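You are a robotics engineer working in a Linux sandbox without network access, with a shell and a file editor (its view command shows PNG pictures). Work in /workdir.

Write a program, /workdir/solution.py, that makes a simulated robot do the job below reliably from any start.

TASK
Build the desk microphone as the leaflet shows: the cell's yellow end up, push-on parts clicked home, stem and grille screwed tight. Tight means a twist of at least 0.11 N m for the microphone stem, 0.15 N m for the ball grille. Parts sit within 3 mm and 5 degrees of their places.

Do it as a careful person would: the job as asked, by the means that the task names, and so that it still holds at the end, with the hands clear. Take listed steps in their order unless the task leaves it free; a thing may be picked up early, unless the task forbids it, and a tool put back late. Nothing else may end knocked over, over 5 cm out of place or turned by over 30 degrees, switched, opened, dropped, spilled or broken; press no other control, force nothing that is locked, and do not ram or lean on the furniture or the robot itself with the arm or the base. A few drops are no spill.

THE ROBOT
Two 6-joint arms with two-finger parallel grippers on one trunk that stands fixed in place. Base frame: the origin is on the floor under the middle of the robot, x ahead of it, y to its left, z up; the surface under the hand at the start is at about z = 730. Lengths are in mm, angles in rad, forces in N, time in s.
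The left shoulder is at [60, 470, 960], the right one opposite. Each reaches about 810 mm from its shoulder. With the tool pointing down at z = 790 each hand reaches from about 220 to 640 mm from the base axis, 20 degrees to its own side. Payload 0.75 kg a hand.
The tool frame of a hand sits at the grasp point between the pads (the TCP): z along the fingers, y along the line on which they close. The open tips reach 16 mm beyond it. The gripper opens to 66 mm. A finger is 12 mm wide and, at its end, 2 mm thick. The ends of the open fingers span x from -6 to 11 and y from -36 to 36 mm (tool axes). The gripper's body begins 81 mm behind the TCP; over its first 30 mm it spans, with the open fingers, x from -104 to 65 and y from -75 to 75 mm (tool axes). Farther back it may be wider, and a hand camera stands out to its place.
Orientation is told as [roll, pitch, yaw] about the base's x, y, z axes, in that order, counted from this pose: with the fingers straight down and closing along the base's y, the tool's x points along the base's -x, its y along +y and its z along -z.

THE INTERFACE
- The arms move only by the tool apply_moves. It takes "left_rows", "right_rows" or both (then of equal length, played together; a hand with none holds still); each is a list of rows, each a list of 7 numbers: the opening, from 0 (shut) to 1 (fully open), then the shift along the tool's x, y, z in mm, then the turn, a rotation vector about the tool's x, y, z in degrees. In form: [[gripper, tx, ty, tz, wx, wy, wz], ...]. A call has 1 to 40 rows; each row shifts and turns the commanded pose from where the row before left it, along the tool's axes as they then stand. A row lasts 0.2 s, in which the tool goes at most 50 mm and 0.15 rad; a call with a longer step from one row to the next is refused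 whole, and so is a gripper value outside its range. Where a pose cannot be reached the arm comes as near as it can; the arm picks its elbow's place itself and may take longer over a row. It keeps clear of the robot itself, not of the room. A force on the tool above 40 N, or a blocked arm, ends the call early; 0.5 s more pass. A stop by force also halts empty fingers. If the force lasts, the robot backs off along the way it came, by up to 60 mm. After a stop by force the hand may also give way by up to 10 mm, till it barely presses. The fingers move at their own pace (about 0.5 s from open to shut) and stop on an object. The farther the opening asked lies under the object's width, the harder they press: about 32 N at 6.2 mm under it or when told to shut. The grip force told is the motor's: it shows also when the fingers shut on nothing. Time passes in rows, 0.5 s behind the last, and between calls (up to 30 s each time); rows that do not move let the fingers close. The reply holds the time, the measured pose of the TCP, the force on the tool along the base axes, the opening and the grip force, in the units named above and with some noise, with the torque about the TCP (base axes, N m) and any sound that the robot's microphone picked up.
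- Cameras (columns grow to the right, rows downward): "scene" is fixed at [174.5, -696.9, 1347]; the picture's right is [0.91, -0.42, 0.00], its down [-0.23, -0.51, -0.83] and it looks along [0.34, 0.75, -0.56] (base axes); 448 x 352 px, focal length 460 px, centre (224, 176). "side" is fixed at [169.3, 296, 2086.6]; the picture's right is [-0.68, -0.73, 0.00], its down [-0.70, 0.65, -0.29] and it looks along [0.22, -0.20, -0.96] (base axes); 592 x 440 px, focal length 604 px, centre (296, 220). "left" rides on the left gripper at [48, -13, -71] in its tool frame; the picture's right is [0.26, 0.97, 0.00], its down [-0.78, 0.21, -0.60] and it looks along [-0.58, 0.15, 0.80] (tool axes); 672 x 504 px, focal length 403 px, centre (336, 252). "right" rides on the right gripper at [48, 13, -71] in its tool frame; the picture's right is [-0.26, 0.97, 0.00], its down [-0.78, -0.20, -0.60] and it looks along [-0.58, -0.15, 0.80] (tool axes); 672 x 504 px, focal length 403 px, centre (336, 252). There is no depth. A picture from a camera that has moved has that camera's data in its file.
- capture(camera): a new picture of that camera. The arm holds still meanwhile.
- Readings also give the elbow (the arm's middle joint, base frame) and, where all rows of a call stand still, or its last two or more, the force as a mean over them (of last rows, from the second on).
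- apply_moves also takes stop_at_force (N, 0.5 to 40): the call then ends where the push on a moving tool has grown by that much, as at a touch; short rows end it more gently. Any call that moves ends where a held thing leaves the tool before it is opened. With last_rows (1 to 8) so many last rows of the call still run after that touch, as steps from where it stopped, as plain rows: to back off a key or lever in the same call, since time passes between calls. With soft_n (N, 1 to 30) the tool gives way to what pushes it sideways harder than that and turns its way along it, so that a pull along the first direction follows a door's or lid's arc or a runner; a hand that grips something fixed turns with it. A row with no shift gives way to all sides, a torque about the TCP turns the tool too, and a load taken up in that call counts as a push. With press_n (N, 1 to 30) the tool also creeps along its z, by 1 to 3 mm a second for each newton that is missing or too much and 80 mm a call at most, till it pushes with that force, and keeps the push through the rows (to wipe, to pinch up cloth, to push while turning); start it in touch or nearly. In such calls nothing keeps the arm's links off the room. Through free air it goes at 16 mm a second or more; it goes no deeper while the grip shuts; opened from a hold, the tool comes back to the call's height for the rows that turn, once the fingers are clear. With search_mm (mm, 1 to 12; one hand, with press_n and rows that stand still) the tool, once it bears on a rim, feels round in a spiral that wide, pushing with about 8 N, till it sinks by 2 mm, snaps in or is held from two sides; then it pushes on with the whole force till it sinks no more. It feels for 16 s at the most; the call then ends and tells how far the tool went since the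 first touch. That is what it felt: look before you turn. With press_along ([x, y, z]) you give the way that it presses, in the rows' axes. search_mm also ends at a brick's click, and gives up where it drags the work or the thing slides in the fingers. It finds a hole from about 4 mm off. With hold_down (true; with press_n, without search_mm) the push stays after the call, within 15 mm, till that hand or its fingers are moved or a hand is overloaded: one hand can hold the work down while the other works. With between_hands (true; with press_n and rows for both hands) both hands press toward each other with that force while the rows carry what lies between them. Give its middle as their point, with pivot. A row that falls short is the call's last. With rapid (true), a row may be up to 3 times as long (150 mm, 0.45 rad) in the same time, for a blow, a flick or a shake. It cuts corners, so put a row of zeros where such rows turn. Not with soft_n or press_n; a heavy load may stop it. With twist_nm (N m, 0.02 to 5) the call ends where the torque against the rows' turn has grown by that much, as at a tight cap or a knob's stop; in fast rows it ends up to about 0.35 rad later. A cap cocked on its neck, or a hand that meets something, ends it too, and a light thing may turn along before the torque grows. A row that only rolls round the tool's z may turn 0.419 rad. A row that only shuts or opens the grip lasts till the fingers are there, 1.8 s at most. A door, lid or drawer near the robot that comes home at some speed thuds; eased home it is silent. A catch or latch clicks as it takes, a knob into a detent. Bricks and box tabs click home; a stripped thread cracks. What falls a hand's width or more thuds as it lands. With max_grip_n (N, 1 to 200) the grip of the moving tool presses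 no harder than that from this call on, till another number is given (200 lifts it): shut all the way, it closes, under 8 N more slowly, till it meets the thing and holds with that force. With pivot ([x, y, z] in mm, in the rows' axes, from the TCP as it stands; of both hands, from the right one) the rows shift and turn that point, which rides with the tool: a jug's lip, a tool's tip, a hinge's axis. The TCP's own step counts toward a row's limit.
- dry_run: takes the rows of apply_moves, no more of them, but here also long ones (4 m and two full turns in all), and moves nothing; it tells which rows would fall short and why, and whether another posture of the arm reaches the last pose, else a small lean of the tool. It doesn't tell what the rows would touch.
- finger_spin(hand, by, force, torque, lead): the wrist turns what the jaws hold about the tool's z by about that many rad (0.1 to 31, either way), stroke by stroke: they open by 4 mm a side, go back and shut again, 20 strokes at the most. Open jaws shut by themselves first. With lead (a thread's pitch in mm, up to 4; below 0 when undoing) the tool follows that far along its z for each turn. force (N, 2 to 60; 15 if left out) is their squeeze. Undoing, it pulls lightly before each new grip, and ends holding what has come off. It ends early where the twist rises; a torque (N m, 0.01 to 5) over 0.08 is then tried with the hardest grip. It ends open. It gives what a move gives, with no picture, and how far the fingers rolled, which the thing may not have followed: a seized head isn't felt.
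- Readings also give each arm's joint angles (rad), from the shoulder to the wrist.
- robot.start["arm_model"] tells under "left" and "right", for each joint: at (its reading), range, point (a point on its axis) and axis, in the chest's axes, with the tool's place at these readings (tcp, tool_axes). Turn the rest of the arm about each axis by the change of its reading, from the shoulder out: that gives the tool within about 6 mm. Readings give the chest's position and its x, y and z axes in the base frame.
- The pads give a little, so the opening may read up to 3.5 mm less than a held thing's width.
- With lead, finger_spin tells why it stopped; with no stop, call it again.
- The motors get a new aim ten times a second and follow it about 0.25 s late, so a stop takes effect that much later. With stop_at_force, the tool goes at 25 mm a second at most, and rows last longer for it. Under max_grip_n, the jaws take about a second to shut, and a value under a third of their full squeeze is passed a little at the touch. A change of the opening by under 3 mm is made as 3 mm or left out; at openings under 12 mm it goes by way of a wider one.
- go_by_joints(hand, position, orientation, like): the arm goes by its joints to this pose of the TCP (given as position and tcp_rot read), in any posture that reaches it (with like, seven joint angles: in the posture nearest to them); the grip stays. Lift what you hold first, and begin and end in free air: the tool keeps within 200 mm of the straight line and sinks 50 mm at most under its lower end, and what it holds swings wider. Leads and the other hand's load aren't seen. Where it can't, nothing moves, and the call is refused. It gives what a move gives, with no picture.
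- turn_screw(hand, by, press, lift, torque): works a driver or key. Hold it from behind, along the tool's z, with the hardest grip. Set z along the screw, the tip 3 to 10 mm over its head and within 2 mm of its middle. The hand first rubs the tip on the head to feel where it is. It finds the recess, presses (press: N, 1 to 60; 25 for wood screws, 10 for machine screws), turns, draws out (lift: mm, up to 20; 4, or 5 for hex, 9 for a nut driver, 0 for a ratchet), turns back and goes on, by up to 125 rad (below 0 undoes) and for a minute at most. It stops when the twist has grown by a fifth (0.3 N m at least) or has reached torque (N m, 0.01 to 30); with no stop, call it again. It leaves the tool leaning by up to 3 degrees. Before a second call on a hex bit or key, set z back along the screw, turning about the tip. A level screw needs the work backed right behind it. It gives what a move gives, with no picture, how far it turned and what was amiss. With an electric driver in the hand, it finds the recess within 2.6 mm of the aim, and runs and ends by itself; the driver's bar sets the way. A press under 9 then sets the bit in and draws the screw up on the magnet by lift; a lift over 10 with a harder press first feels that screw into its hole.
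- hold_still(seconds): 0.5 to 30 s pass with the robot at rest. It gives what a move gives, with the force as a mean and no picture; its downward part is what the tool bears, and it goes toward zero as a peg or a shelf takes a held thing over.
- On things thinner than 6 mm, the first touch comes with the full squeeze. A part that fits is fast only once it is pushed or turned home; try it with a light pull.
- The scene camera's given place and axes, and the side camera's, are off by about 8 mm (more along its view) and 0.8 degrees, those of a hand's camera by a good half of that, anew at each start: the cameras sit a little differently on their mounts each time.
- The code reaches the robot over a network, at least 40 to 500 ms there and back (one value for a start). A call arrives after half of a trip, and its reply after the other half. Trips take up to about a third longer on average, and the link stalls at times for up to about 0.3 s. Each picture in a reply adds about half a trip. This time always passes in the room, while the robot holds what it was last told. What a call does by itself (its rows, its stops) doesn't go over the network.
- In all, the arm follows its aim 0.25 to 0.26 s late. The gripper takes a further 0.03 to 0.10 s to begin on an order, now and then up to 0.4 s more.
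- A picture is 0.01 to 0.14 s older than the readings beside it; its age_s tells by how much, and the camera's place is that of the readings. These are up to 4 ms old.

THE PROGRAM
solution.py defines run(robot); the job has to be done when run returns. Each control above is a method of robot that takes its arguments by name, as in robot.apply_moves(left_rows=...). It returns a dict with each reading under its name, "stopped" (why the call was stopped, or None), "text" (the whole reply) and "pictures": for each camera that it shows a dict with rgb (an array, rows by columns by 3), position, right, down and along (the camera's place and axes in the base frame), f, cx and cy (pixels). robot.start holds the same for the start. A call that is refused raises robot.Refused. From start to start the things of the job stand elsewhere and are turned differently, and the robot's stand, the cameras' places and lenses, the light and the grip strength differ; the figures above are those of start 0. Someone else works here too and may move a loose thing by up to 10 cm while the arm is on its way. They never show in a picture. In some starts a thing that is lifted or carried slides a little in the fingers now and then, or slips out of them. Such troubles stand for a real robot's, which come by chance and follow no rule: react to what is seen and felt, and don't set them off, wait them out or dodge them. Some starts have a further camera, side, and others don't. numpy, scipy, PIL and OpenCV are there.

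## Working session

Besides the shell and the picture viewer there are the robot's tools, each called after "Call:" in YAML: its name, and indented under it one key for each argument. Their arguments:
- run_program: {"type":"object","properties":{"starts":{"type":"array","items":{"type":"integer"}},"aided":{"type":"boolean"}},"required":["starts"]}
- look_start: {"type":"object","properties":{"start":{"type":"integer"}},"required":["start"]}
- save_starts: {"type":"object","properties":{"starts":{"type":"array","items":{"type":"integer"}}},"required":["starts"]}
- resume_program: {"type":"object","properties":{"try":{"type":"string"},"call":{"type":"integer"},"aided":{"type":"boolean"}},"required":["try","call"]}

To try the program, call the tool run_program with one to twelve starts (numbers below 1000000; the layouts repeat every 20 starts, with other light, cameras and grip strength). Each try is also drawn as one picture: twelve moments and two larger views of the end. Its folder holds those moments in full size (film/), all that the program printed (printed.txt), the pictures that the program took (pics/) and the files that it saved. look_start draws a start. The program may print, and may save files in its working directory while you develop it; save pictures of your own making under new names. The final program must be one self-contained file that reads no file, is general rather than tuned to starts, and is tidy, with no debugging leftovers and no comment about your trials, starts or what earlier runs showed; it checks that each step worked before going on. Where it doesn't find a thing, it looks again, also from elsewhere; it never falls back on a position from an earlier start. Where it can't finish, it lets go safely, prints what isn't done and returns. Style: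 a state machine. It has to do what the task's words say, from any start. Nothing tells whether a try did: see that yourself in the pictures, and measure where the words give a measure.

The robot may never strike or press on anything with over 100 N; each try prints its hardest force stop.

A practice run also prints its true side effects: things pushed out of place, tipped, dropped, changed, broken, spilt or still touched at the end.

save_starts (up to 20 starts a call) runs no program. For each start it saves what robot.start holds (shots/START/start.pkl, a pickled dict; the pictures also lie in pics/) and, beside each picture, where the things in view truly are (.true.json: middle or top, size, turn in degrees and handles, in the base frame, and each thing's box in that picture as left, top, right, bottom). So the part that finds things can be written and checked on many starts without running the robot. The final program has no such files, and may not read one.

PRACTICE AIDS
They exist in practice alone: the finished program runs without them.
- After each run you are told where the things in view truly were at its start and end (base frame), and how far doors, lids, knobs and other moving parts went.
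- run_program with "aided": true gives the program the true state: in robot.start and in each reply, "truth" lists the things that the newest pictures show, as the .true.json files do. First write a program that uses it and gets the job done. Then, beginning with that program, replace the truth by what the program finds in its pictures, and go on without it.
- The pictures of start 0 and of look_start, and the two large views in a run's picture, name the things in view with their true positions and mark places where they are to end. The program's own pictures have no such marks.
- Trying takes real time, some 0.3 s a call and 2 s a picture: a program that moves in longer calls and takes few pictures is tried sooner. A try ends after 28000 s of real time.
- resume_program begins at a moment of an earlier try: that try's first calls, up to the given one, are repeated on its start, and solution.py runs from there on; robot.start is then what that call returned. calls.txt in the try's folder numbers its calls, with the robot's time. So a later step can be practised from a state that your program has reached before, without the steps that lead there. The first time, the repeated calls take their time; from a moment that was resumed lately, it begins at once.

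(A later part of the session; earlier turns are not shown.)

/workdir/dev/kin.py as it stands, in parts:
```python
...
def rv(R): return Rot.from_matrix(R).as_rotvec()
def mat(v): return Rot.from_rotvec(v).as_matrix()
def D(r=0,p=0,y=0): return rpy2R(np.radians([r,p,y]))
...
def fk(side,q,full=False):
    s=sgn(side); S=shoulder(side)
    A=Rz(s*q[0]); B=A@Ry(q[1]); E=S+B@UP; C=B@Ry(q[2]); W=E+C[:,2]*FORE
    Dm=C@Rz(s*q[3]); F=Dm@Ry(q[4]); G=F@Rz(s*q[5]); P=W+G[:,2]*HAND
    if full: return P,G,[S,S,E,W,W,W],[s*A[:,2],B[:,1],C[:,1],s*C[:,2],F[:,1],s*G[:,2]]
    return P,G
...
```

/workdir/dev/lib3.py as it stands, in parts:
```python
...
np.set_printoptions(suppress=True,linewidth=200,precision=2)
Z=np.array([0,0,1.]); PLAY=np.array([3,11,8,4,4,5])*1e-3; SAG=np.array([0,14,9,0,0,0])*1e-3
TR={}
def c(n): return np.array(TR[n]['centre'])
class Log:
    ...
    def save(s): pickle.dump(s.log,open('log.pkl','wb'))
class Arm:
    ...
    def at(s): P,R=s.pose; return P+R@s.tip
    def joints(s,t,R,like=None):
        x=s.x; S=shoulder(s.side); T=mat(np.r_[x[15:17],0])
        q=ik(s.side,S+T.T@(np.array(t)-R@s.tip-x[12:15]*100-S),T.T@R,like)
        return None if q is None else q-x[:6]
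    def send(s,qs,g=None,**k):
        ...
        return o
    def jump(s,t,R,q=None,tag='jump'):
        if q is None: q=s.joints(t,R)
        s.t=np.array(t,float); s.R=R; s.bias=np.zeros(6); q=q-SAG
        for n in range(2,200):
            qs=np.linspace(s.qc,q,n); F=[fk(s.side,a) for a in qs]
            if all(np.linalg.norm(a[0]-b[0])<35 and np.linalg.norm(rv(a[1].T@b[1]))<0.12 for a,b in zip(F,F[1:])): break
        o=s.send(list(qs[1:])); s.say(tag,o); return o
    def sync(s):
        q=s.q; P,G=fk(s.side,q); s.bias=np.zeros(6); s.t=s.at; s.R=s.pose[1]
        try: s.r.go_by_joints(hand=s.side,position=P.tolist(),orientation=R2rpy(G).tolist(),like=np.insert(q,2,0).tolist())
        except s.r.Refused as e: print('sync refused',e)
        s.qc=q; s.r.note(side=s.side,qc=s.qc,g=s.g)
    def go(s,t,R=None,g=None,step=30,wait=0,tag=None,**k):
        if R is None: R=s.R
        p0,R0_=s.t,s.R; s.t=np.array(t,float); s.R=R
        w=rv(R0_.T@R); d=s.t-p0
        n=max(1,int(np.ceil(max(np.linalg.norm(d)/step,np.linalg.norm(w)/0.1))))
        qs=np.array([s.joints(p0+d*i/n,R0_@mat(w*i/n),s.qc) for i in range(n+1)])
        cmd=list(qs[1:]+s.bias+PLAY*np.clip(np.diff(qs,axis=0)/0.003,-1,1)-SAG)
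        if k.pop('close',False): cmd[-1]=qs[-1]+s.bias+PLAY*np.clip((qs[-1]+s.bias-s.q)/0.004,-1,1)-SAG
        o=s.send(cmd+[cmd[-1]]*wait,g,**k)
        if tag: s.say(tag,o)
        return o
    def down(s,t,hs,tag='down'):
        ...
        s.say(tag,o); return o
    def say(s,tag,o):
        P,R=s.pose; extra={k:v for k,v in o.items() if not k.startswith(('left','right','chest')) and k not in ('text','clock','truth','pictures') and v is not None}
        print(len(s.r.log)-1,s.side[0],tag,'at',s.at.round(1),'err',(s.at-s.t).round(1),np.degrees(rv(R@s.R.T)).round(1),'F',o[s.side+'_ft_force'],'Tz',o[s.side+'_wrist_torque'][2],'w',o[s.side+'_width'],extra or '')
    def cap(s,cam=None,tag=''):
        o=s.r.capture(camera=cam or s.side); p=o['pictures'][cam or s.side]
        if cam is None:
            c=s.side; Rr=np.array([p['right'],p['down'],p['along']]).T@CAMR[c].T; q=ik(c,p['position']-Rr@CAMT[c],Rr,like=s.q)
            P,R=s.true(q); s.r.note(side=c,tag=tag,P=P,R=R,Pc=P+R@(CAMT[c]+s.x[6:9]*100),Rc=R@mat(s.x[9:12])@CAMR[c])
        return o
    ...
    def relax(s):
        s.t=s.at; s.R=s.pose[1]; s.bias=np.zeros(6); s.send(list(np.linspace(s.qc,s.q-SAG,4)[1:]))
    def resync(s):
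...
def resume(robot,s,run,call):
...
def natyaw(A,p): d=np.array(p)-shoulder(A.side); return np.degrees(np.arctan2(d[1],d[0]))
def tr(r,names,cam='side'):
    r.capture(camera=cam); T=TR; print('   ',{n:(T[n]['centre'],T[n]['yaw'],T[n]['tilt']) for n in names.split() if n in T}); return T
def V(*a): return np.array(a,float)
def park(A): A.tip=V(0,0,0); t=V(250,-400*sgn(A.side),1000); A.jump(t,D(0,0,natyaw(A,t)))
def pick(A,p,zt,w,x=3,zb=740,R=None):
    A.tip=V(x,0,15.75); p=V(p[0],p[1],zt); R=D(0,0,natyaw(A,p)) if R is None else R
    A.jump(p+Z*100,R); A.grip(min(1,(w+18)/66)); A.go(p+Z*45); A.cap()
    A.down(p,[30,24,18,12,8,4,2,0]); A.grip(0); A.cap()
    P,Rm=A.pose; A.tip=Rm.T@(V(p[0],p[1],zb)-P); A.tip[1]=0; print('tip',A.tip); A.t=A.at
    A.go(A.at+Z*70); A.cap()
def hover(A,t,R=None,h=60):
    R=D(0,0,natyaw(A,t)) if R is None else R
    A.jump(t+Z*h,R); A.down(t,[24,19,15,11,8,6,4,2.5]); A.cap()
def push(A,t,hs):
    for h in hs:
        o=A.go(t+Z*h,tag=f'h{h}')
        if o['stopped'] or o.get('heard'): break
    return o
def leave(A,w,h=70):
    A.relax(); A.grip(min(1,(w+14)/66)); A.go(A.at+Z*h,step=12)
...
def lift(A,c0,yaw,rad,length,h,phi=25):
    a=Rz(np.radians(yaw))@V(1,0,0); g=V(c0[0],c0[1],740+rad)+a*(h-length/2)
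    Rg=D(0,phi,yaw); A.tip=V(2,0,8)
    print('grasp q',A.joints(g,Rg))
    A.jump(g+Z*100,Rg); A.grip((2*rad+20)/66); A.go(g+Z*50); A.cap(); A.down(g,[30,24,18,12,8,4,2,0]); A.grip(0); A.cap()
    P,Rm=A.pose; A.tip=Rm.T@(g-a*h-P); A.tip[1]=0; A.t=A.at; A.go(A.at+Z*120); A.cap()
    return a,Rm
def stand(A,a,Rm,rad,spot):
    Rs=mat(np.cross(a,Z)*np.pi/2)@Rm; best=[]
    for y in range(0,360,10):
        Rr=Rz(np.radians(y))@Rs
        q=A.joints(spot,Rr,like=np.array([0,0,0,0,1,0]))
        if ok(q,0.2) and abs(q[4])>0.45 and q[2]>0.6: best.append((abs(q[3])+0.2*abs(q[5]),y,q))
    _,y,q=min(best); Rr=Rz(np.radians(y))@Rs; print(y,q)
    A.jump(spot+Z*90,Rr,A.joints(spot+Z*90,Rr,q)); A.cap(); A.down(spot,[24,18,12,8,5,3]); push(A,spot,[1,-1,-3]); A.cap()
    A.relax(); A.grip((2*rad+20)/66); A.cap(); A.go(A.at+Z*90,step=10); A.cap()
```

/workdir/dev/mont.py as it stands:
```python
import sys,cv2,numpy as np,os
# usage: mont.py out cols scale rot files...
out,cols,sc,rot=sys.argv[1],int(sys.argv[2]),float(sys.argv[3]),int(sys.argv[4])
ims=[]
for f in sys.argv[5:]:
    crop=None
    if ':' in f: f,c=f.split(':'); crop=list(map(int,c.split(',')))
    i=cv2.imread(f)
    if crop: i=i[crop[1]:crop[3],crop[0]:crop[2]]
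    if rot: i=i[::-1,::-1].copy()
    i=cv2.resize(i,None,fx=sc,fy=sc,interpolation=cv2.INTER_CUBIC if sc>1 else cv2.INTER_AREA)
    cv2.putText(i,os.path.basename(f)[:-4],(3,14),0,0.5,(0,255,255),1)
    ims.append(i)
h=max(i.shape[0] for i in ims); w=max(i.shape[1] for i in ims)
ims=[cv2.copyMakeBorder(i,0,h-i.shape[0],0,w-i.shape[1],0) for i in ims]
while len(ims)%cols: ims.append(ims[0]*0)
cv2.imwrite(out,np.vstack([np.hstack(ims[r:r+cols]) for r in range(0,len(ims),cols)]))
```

```bash
cd /workdir; python - <<'E'
s=open('dev/lib3.py').read()
a=s.index("    def jump("); b=s.index("    def sync(")
s=s[:a]+'''    def drive(s,q,dq=0):
        P,G,pts,ax=fk(s.side,q,True); S,_,E,W=pts[:4]; hand=W+G[:,2]*75
        g2=9.81e-3*ax[1]@np.cross(0.8*0.65*(E-S)+1.1*((E+W)/2-S)+1.1*(hand-S),-Z); g3=9.81e-3*ax[2]@np.cross(1.1*(W-E)/2+1.1*(hand-E),-Z)
        play=np.array([5,4+g2,6.5,2.5,2,4.3])*1e-3
        return q-np.array([0,2.1*g2,2.3*g3,0,0,0])*1e-3+play*np.clip(dq/0.003,-1,1)+s.bias
    def jump(s,t,R,q=None,tag='jump'):
        if q is None: q=s.joints(t,R)
        s.t=np.array(t,float); s.R=R; s.bias=np.zeros(6); q=s.drive(q,(q-s.q)/5)
        for n in range(2,200):
            qs=np.linspace(s.qc,q,n); F=[fk(s.side,a) for a in qs]
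            if all(np.linalg.norm(a[0]-b[0])<35 and np.linalg.norm(rv(a[1].T@b[1]))<0.12 for a,b in zip(F,F[1:])): break
        o=s.send(list(qs[1:])); s.say(tag,o); return o
'''+s[b:]
a=s.index("    def go(s,t"); b=s.index("    def say(")
s=s[:a]+'''    def go(s,t,R=None,g=None,step=30,wait=0,tag=None,force=0,**k):
        if R is None: R=s.R
        p0,R0_=s.t,s.R; s.t=np.array(t,float); s.R=R
        w=rv(R0_.T@R); d=s.t-p0
        n=max(1,int(np.ceil(max(np.linalg.norm(d)/step,np.linalg.norm(w)/0.1))))
        qs=np.array([s.joints(p0+d*i/n,R0_@mat(w*i/n),s.qc) for i in range(n+1)])
        cmd=[s.drive(b,b-a) for a,b in zip(qs,qs[1:])]
        if force: cmd[-1]=cmd[-1]-s.J()[2]*1e-3*force/STIFF
        o=s.send(cmd+[cmd[-1]]*wait,g,**k)
        if tag: s.say(tag,o)
        return o
    def J(s):
        P,R,pts,ax=fk(s.side,s.q+s.x[:6],True); T=P+R@s.tip
        return np.array([np.cross(a,T-p) for a,p in zip(ax,pts)]).T
    def steer(s,t,gain=0.7):
        e=(t-s.at)[:2]; s.bias[3:5]+=gain*np.linalg.solve(s.J()[:2,3:5],e); return np.linalg.norm(e)
    def lower(s,t,tol=0.7,tag='lower'):
        for i in range(30):
            h=s.at[2]-t[2]; step=np.clip(h*0.45,min(2.5,max(h,0)),max(7,h-25))
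            if h<0.5: step=0
            o=s.go(V(t[0],t[1],s.t[2]-step),step=15); e=np.linalg.norm((t-s.at)[:2])
            if s.at[2]-t[2]<0.5 and (e<tol or i>16): break
            s.steer(t)
        s.say(tag+str(i),o); return o
    def insert(s,t,depth,fmax=5,step=2,df=2,steer=0.4):
        f=0; o=None
        for i in range(60):
            z=s.at[2]; lead=s.t[2]-z if i==0 else lead
            if z<t[2]-depth+0.3: break
            o=s.go(V(t[0],t[1],z+lead-step),force=f,tag=f'f{f}'); moved=z-s.at[2]
            s.steer(t,steer)
            if o.get('heard') or o['stopped']: break
            if moved>0.6*step: f=max(0,f-2*df)
            elif f>=fmax: break
            else: f+=df
        return o
'''+s[b:]
s=s.replace("PLAY=np.array([3,11,8,4,4,5])*1e-3; SAG=np.array([0,14,9,0,0,0])*1e-3","STIFF=np.array([43,265,227,10.4,37,10.4])")
s=s.replace("s.send(list(np.linspace(s.qc,s.q-SAG,4)[1:]))","s.send(list(np.linspace(s.qc,s.drive(s.q),4)[1:]))")
s=s.replace("A.down(p,[30,24,18,12,8,4,2,0])","A.lower(p)").replace("A.down(t,[24,19,15,11,8,6,4,2.5])","A.lower(t+Z*2)").replace("A.down(g,[30,24,18,12,8,4,2,0])","A.lower(g,1)")
s=s.replace("A.down(spot,[24,18,12,8,5,3]); push(A,spot,[1,-1,-3])","A.go(spot+Z*8); [A.go(A.t-Z*2,tag='set') for i in range(5)]")
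open('dev/lib3.py','w').write(s)
E
cat > dev/x_12.py <<'E'
def run(robot):
    r,L,R=resume(robot,11,'016_start11',240)
    try: main(r,L,R)
    finally: r.save()
def main(r,L,R):
    p=c('barrel'); pick(L,p,762,32,x=2,R=D(0,0,natyaw(L,p)+70))
    t=V(324,-13.6,836)
    hover(L,t,D(0,0,natyaw(L,t)+70),h=40); L.insert(t,14,fmax=32,df=3); L.cap(); tr(r,'stem barrel base')
    leave(L,32); L.cap(); park(L)
E
cat dev/kin.py dev/lib3.py dev/x_12.py > solution.py
```

```text
(no output)
```

Call:
resume_program:
  try: "016_start11"
  call: 240
  aided: true

```text
start 11: the program ran to its end; ended at 342 s after 54 calls; force stops 0; side effects: none; picture: runs/018_start11/film.png
truly, at the start (base frame, mm): microphone cell middle [466.0, -96.0, 765.0], turned 103.0 degrees; channel colour ring middle [497.0, -271.0, 745.0], turned 168.0 degrees; gain wheel knob middle [333.0, 108.0, 748.0], turned -64.0 degrees; talk button cap middle [298.0, 245.0, 748.0], turned 142.0 degrees; microphone stem middle [379.0, 137.0, 750.0], turned 169.0 degrees; microphone barrel middle [412.0, 305.0, 756.0], turned 50.0 degrees; ball grille middle [306.0, -217.0, 768.0], turned -7.0 degrees; microphone capsule middle [518.0, -322.0, 753.0], turned -51.0 degrees; microphone base middle [423.0, 0.0, 758.0], turned -90.0 degrees; microphone work board middle [478.0, 0.0, 750.0], turned -90.0 degrees; microphone leaflet middle [642.0, 0.0, 873.0], turned -90.0 degrees
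truly, at the end (base frame, mm): microphone cell middle [466.0, -96.0, 765.0], turned 103.0 degrees; channel colour ring middle [497.0, -271.0, 745.0], turned 168.0 degrees; gain wheel knob middle [271.0, -3.0, 774.0], turned -89.0 degrees; talk button cap middle [290.0, -56.0, 773.0], turned 125.0 degrees; microphone stem middle [324.0, -14.0, 800.0], turned 107.0 degrees; microphone barrel middle [323.0, -14.0, 868.0], turned 69.0 degrees; ball grille middle [306.0, -217.0, 768.0], turned -7.0 degrees; microphone capsule middle [518.0, -322.0, 753.0], turned -51.0 degrees
241 l jump at [388.1 151.8 861.4] err [-2.9  2.8 -0.6] [-0.1 -0.  -0.5] F [-3.6, 3.7, 0.7] Tz -0.05 w 50.9 
242 l grip at [388.7 151.3 861.2] err [-2.3  2.3 -0.8] [-0.2 -0.1 -0.5] F [-4.0, 4.3, 0.9] Tz -0.03 w 50.9 
262 l lower17 at [391.  149.2 761.9] err [-0.   0.2  2.4] [-0.2  0.1  0.2] F [0.2, -0.4, -0.2] Tz 0.05 w 50.9 
263 l grip at [391.  148.9 762. ] err [-0.  -0.1  2.5] [-0.2  0.1  0.2] F [1.7, -1.0, -0.2] Tz 0.02 w 30.8 
tip [ 1.86  0.   37.79]
267 l jump at [319.5 -16.9 873.5] err [-4.5 -3.3 -2.5] [ 0.2  0.2 -0.7] F [-5.5, 8.4, -2.7] Tz -0.06 w 30.8 
274 l lower6 at [324.6 -14.  837.6] err [ 0.6 -0.4 -4. ] [ 0.4 -0.6 -0.5] F [3.5, -9.1, -0.9] Tz 0.11 w 30.8 
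276 l f0 at [325.  -13.7 833.1] err [ 1.  -0.1 -6.5] [ 0.2 -0.8 -0.5] F [3.9, -8.5, 1.3] Tz 0.0 w 30.8 
277 l f0 at [325.  -13.8 832.9] err [ 1.  -0.2 -2.2] [ 0.2 -0.8 -0.5] F [-2.4, 2.6, 1.3] Tz 0.04 w 30.8 
278 l f3 at [325.  -13.9 832.9] err [ 1.  -0.3 -2.1] [ 0.1 -0.6 -0.3] F [0.4, -1.6, 0.6] Tz -0.03 w 30.8 
279 l f6 at [325.  -13.8 832.9] err [ 1.  -0.2 -2. ] [ 0.1 -0.6 -0.3] F [1.7, -4.1, 3.6] Tz 0.02 w 30.8 
280 l f9 at [324.8 -13.4 831.7] err [ 0.8  0.2 -3.2] [ 0.1 -0.6 -0.3] F [3.6, -5.6, 3.4] Tz 0.02 w 30.8 
281 l f12 at [325.1 -13.6 829.4] err [ 1.1 -0.  -4.3] [ 0.2 -0.5 -0.3] F [-1.0, 3.7, 7.6] Tz 0.01 w 30.8 
282 l f6 at [325.1 -13.6 829.2] err [ 1.1 -0.  -2.2] [ 0.2 -0.5 -0.3] F [2.9, -4.4, 8.3] Tz -0.01 w 30.8 
283 l f9 at [325.  -13.6 829.1] err [ 1.   0.  -2.1] [ 0.1 -0.3 -0.2] F [2.9, -5.3, 6.8] Tz 0.03 w 30.8 
284 l f12 at [325.  -13.5 829.1] err [ 1.   0.1 -2. ] [ 0.  -0.3 -0.2] F [-0.5, 0.8, 5.7] Tz 0.01 w 30.8 
285 l f15 at [325.  -13.5 828.9] err [ 1.   0.1 -2.2] [ 0.  -0.3 -0.2] F [2.9, -2.3, 9.4] Tz 0.01 w 30.8 
286 l f18 at [325.  -13.6 827.9] err [ 1.  0. -3.] [-0.  -0.3 -0.2] F [4.2, -7.3, 14.5] Tz 0.04 w 30.8 
287 l f21 at [324.7 -13.2 824.7] err [ 0.7  0.4 -5.2] [ 0.  -0.2 -0.2] F [4.1, -7.6, 12.8] Tz 0.04 w 30.8 {'heard': 'snap'}
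    {'stem': ([324.0, -14.0, 800.0], 107.0, 0), 'barrel': ([323.0, -14.0, 868.0], 69.0, 1), 'base': ([303.0, -21.0, 758.0], -70.0, 0)}
291 l grip at [325.2 -13.  824.1] err [ 0.5  0.2 -0.6] [-0.  -0.   0.1] F [3.8, -6.6, -0.7] Tz -0.03 w 45.6 
294 l jump at [250.1 399.  998.8] err [ 0.1 -1.  -1.2] [ 0.  -0.1  0. ] F [2.9, -0.8, 0.6] Tz 0.07 w 45.6
```

```bash
cd /workdir; python - <<'E'
s=open('dev/lib3.py').read()
s=s.replace("        if force: cmd[-1]=cmd[-1]-s.J()[2]*1e-3*force/STIFF","        if force is not None: cmd[-1]=s.drive(qs[-1],qs[-1]-s.joints(s.t+Z*3,R,s.qc))-s.J()[2]*1e-3*force/STIFF").replace("tag=None,force=0,","tag=None,force=None,")
open('dev/lib3.py','w').write(s)
E
cat > dev/x_13.py <<'E'
def run(robot):
    r,L,R=resume(robot,11,'018_start11',294)
    try: main(r,L,R)
    finally: r.save()
def main(r,L,R):
    park(R); A=R; t=V(323.5,-13.8,911); ln=lambda p,l=20:D(0,-l,natyaw(A,p))
    L.tip=V(0,0,0); p=V(330,90,930); L.jump(p,D(0,-55,-100))
    p=c('cell'); pick(A,p,766,14,x=3,R=ln(p)); A.go(A.at+Z*130)
    hover(A,t,ln(t),h=35); L.cap(); A.insert(t,20,fmax=6); A.cap(); leave(A,14); L.cap(); tr(r,'cell barrel','right')
    p=c('ring'); pick(A,p,744,35,x=3,R=ln(p)); A.go(A.at+Z*130)
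    hover(A,t,ln(t),h=35); A.insert(t,29,fmax=6); A.cap(); L.cap(); leave(A,35); tr(r,'cell barrel ring','right')
    p=c('capsule'); pick(A,p,744,24,x=3,R=ln(p)); A.go(A.at+Z*130)
    hover(A,t,ln(t),h=35); A.insert(t,12,fmax=30,df=3); A.cap(); L.cap(); leave(A,24); tr(r,'cell barrel ring capsule','right'); L.cap()
E
cat dev/kin.py dev/lib3.py dev/x_13.py > solution.py
```

```text
(no output)
```

Call:
resume_program:
  try: "018_start11"
  call: 294
  aided: true

```text
start 11: the program ran to its end; ended at 508 s after 167 calls; force stops 0; side effects: none; picture: runs/019_start11/film.png
truly, at the start (base frame, mm): microphone cell middle [466.0, -96.0, 765.0], turned 103.0 degrees; channel colour ring middle [497.0, -271.0, 745.0], turned 168.0 degrees; gain wheel knob middle [333.0, 108.0, 748.0], turned -64.0 degrees; talk button cap middle [298.0, 245.0, 748.0], turned 142.0 degrees; microphone stem middle [379.0, 137.0, 750.0], turned 169.0 degrees; microphone barrel middle [412.0, 305.0, 756.0], turned 50.0 degrees; ball grille middle [306.0, -217.0, 768.0], turned -7.0 degrees; microphone capsule middle [518.0, -322.0, 753.0], turned -51.0 degrees; microphone base middle [423.0, 0.0, 758.0], turned -90.0 degrees; microphone work board middle [478.0, 0.0, 750.0], turned -90.0 degrees; microphone leaflet middle [642.0, 0.0, 873.0], turned -90.0 degrees
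truly, at the end (base frame, mm): microphone cell middle [324.0, -15.0, 893.0], turned 127.0 degrees; channel colour ring middle [324.0, -15.0, 889.0], turned -149.0 degrees; gain wheel knob middle [271.0, -3.0, 774.0], turned -89.0 degrees; talk button cap middle [290.0, -56.0, 773.0], turned 125.0 degrees; microphone stem middle [324.0, -14.0, 800.0], turned 107.0 degrees; microphone barrel middle [324.0, -14.0, 868.0], turned 71.0 degrees; ball grille middle [306.0, -217.0, 768.0], turned -7.0 degrees; microphone capsule middle [324.0, -15.0, 919.0], turned -20.0 degrees; microphone base middle [303.0, -21.0, 758.0], turned -70.0 degrees; microphone work board middle [478.0, 0.0, 750.0], turned -90.0 degrees; microphone leaflet middle [642.0, 0.0, 873.0], turned -90.0 degrees
1 0. ] [ 0.7  0.3 -0.9] F [-3.5, -2.3, 4.3] Tz 0.02 w 42.6 
417 r grip at [ 518.3 -322.6  742.3] err [ 0.3 -0.6  0. ] [ 1.1  0.4 -1.3] F [-2.2, -0.2, 4.9] Tz -0.01 w 22.8 
tip [ 3.93  0.   17.82]
422 r jump at [322.1 -17.4 944.8] err [-1.4 -3.6 -1.2] [-0.3  0.1  0.2] F [-2.8, -6.5, -1.5] Tz 0.08 w 22.8 
436 r lower13 at [323.3 -14.5 912.5] err [-0.2 -0.7  0.2] [0.  0.2 0.1] F [-0.6, -2.0, -1.4] Tz 0.02 w 22.8 
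438 r f0 at [322.7 -12.5 911.7] err [-0.8  1.3  1.4] [0.7 0.3 0.1] F [-0.2, 1.6, 1.8] Tz -0.08 w 22.8 
439 r f3 at [323.  -12.4 911.1] err [-0.5  1.4  1.5] [0.6 0.1 0.2] F [0.0, 1.7, 8.0] Tz 0.0 w 22.8 
440 r f6 at [323.  -12.6 911. ] err [-0.5  1.2  2.1] [ 0.4 -0.1  0.4] F [-0.7, 1.2, 10.4] Tz 0.0 w 22.8 
441 r f9 at [323.  -12.8 910.9] err [-0.5  1.   2.1] [ 0.3 -0.2  0.3] F [-0.5, -0.1, 12.4] Tz 0.04 w 22.8 
442 r f12 at [322.8 -13.5 910.9] err [-0.7  0.3  2.2] [ 0.1 -0.2  0.4] F [-1.3, 0.1, 15.7] Tz 0.0 w 22.8 
443 r f15 at [322.6 -14.4 910. ] err [-0.9 -0.6  1.3] [-0.2 -0.3  0.5] F [-0.6, 1.3, 16.4] Tz -0.02 w 22.8 
444 r f18 at [322.6 -15.  906.8] err [-0.9 -1.2 -0.9] [-0.6 -0.1  0.5] F [1.3, 4.5, 18.3] Tz 0.09 w 23.2 
445 r f12 at [322.9 -15.1 906.2] err [-0.6 -1.3  1.5] [-0.5 -0.2  0.4] F [-1.2, 1.5, 15.6] Tz 0.06 w 22.8 
446 r f15 at [323.7 -13.9 905.8] err [ 0.2 -0.1  1.8] [-0.2 -0.5  0.4] F [-0.9, -0.2, 17.9] Tz 0.08 w 22.8 
447 r f18 at [322.9 -13.9 904. ] err [-0.6 -0.1  0.4] [-0.4 -0.2  0.6] F [1.4, 3.1, 21.5] Tz -0.01 w 23.2 
448 r f12 at [323.5 -13.5 903.9] err [-0.   0.3  2.1] [-0.2 -0.4  0.6] F [0.1, 1.5, 19.1] Tz 0.05 w 22.8 
449 r f15 at [323.4 -13.6 903.8] err [-0.1  0.2  2.1] [-0.1 -0.5  0.6] F [1.8, 4.8, 20.1] Tz 0.01 w 22.8 
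450 r f18 at [323.4 -13.9 903.8] err [-0.1 -0.1  2.2] [-0.1 -0.6  0.6] F [2.0, 4.7, 22.8] Tz 0.09 w 22.8 
451 r f21 at [323.2 -14.1 903.7] err [-0.3 -0.3  2.1] [-0.2 -0.6  0.6] F [1.3, 4.4, 25.7] Tz 0.04 w 22.8 
452 r f24 at [323.2 -14.3 903.6] err [-0.3 -0.5  2.1] [-0.3 -0.6  0.7] F [2.8, 5.8, 29.4] Tz 0.04 w 22.8 
453 r f27 at [323.  -15.2 903.6] err [-0.5 -1.4  2.2] [-0.4 -0.6  0.7] F [1.0, 3.8, 31.5] Tz 0.05 w 22.8 
454 r f30 at [322.9 -15.3 903.5] err [-0.6 -1.5  2.1] [-0.5 -0.6  0.7] F [0.0, 2.5, 32.8] Tz 0.07 w 22.8 
458 r grip at [322.8 -15.3 903.9] err [-0.1 -0.1  0.4] [0.1 0.2 0.1] F [0.5, 1.4, -1.5] Tz -0.09 w 38.0 
    {'cell': ([324.0, -15.0, 893.0], 127.0, 1), 'barrel': ([324.0, -14.0, 868.0], 71.0, 1), 'ring': ([324.0, -15.0, 889.0], -149.0, 1), 'capsule': ([324.0, -15.0, 919.0], -20.0, 1)}
```

```bash
cd /workdir; cat runs/019_start11/printed.txt | head -48| cut -c1-150; python dev/mont.py v/a.png 4 0.75 1 $(ls runs/019_start11/pics/*{left,right}.png | sort | tail -24)
```

```text
295 r jump at [ 248.8 -400.4  998.4] err [-1.2 -0.4 -1.6] [-0.1  0.3 -0.1] F [-0.4, 0.8, -3.2] Tz -0.04 w 66.1 
296 l jump at [328.5  91.3 931.1] err [-1.5  1.3  1.1] [0.4 0.  0. ] F [-2.9, 3.6, 1.1] Tz -0.07 w 45.6 
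297 r jump at [465.4 -97.6 864.5] err [-0.6 -1.6 -1.5] [-0.3  0.2  0.2] F [-4.9, -3.5, 0.8] Tz 0.06 w 66.1 
298 r grip at [466.2 -96.  864.4] err [ 0.2 -0.  -1.6] [-0.   0.3  0. ] F [-5.2, -4.7, -0.4] Tz 0.01 w 31.9 
307 r lower6 at [466.3 -95.9 765.9] err [0.3 0.1 1.8] [ 0.1 -0.1  0.1] F [0.0, 0.1, 2.3] Tz 0.0 w 31.9 
308 r grip at [465.9 -96.5 765.5] err [-0.1 -0.5  1.4] [-0.1  0.1  0.2] F [-3.8, -2.5, 3.2] Tz -0.04 w 12.5 
tip [11.3   0.   39.87]
313 r jump at [324.5 -14.8 946.2] err [ 1.  -1.   0.2] [0.  0.2 0.1] F [3.9, 7.3, 0.9] Tz 0.0 w 12.5 
326 r lower12 at [323.5 -14.2 910.9] err [-0.  -0.4  4.5] [ 0.3  0.2 -0. ] F [0.8, 2.0, 2.8] Tz 0.03 w 12.5 
329 r f0 at [323.8 -14.4 906.3] err [ 0.3 -0.6  1.9] [0.2 0.  0.1] F [1.5, 0.7, 1.5] Tz 0.05 w 12.5 
330 r f0 at [323.4 -14.2 901.1] err [-0.1 -0.4  1.3] [0.2 0.  0. ] F [1.5, 0.9, 2.6] Tz 0.07 w 12.5 
331 r f0 at [323.3 -14.3 895.7] err [-0.2 -0.5  1.1] [ 0.2 -0.   0.1] F [0.8, 0.2, 2.7] Tz 0.06 w 12.5 
332 r f0 at [323.2 -14.3 889.6] err [-0.3 -0.5  0.4] [0.  0.1 0.1] F [0.3, 0.4, 2.5] Tz 0.03 w 12.5 
335 r grip at [323.3 -14.5 889.5] err [ 0.1 -0.2 -0.1] [-0.   0.1 -0. ] F [-0.1, 0.5, -0.9] Tz -0.02 w 27.7 
    {'cell': ([323.0, -15.0, 893.0], 128.0, 2), 'barrel': ([323.0, -15.0, 868.0], 69.0, 2)}
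339 r jump at [ 497.  -271.3  843.9] err [-0.  -0.3 -0.1] [ 0.1 -0.1 -0. ] F [0.4, 0.7, 2.3] Tz -0.03 w 27.7 
340 r grip at [ 496.6 -271.4  842.9] err [-0.4 -0.4 -1.1] [ 0.2  0.1 -0.1] F [1.5, 0.9, 3.2] Tz -0.02 w 52.8 
360 r lower17 at [ 497.9 -270.2  744.2] err [0.9 0.8 1.2] [ 0.3  0.1 -0.2] F [-1.4, 0.1, 0.7] Tz -0.03 w 52.8 
361 r grip at [ 498.2 -271.   744.1] err [ 1.2 -0.   1.2] [ 0.1 -0.2 -0.1] F [0.8, 0.1, 1.3] Tz 0.02 w 33.4 
tip [ 5.48  0.   19.23]
366 r jump at [321.4 -13.8 946. ] err [-2.1 -0.   0. ] [-0.4  0.2  0.4] F [-4.5, -5.9, -1.3] Tz 0.06 w 33.4 
375 r lower8 at [323.6 -13.9 912.8] err [ 0.1 -0.1 -0.1] [-0.3 -0.3  0.3] F [1.2, 1.5, -0.4] Tz -0.01 w 33.4 
377 r f0 at [323.  -14.6 909.1] err [-0.5 -0.8 -1.8] [-0.2 -0.3  0.4] F [0.3, 1.5, 2.1] Tz -0.06 w 33.4 
378 r f0 at [323.7 -14.  907.8] err [ 0.2 -0.2  0.6] [-0.  -0.5  0.4] F [-0.5, 0.7, 2.7] Tz -0.05 w 33.4 
379 r f0 at [323.3 -14.4 906.1] err [-0.2 -0.6  0.2] [-0.1 -0.5  0.5] F [-0.7, 0.3, 1.9] Tz -0.04 w 33.4 
380 r f0 at [323.7 -13.7 904.6] err [0.2 0.1 0.4] [-0.  -0.5  0.5] F [-0.3, 0.2, 2.6] Tz -0.04 w 33.4 
381 r f0 at [323.9 -13.2 904.1] err [0.4 0.6 1.4] [ 0.1 -0.5  0.5] F [-0.6, -0.1, 3.7] Tz -0.02 w 33.4 
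382 r f2 at [323.9 -13.4 904. ] err [0.4 0.4 1.8] [ 0.1 -0.5  0.4] F [-0.8, -0.2, 6.6] Tz 0.03 w 33.4 
383 r f4 at [323.3 -14.  902. ] err [-0.2 -0.2 -0.1] [-0.2 -0.2  0.3] F [-1.1, 0.0, 4.7] Tz -0.11 w 33.4 
384 r f0 at [324.  -14.8 897.2] err [ 0.5 -1.  -2.9] [-0.5 -0.2  0.2] F [0.6, 0.8, 1.9] Tz -0.03 w 33.1 
385 r f0 at [324.7 -13.5 896.7] err [1.2 0.3 1.4] [-0.3 -0.3  0.2] F [-0.8, -0.2, 2.9] Tz 0.0 w 33.1 
386 r f2 at [324.2 -14.2 894.7] err [ 0.7 -0.4 -0.1] [-0.1 -0.   0.1] F [-0.5, -0.6, 4.1] Tz -0.11 w 33.1 
387 r f0 at [324.1 -14.1 894.6] err [ 0.6 -0.3  1.8] [-0.   0.1  0.1] F [-0.7, -0.9, 3.5] Tz -0.04 w 33.1 
388 r f2 at [324.6 -13.3 894. ] err [1.1 0.5 1.3] [ 0.2 -0.1  0.1] F [-0.4, -0.3, 5.7] Tz -0.06 w 33.1 
389 r f4 at [323.5 -14.5 892.6] err [-0.  -0.7  0.5] [ 0.   0.2 -0. ] F [0.5, 0.2, 6.3] Tz -0.01 w 33.1 
390 r f0 at [323.2 -15.4 888.2] err [-0.3 -1.6 -2.5] [-0.3  0.4 -0. ] F [1.3, 2.2, 1.5] Tz -0.04 w 33.1 
391 r f0 at [323.7 -14.5 887.4] err [ 0.2 -0.7  1.1] [ 0.1  0.1 -0. ] F [2.1, 2.0, 3.4] Tz 0.02 w 33.1 
392 r f2 at [323.7 -14.  886.7] err [ 0.2 -0.2  1.2] [ 0.3  0.2 -0.1] F [0.1, 1.5, 4.8] Tz 0.04 w 33.1 
393 r f4 at [323.4 -14.4 885.2] err [-0.1 -0.6  0.4] [ 0.2  0.3 -0.1] F [0.5, 1.1, 5.7] Tz -0.05 w 32.7 
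394 r f0 at [324.  -13.4 884.9] err [0.5 0.4 1.6] [ 0.4  0.2 -0.1] F [-1.2, -1.7, 2.8] Tz 0.0 w 32.7 
395 r f2 at [324.1 -13.6 884.4] err [0.6 0.2 1.4] [ 0.3  0.1 -0.1] F [-0.6, -2.9, 5.3] Tz -0.01 w 32.7 
396 r f4 at [324.4 -13.7 883.8] err [0.9 0.1 1.3] [ 0.4  0.1 -0.1] F [1.6, 1.3, 9.0] Tz -0.01 w 32.7 
397 r f6 at [324.2 -15.  883.5] err [ 0.7 -1.2  1.6] [ 0.1  0.3 -0.2] F [-0.4, -2.5, 9.4] Tz -0.05 w 32.3 
401 r grip at [323.9 -16.7 883.5] err [-0.3 -1.6 -0. ] [-0.4  0.1  0.1] F [-0.6, 0.0, -1.7] Tz -0.01 w 49.4 
    {'cell': ([323.0, -14.0, 893.0], 129.0, 0), 'barrel': ([324.0, -14.0, 868.0], 71.0, 0), 'ring': ([324.0, -15.0, 889.0], -148.0, 0)}
404 r jump at [ 518.9 -327.2  843. ] err [ 0.9 -5.2 -1. ] [ 0.1  0.  -0.5] F [1.5, 0.2, 1.7] Tz -0.01 w 49.4 
405 r grip at [ 518.9 -328.2  842.1] err [ 0.9 -6.2 -1.9] [-0.2  0.  -0.4] F [-0.6, -0.1, 1.8] Tz 0.03 w 42.2 
416 r lower8 at [ 518.2 -321.9  742.3] err [0.2 0.1 0. ] [ 0.7  0.3 -0.9] F [-3.5, -2.3, 4.3] Tz 0.02 w 42.6 
```

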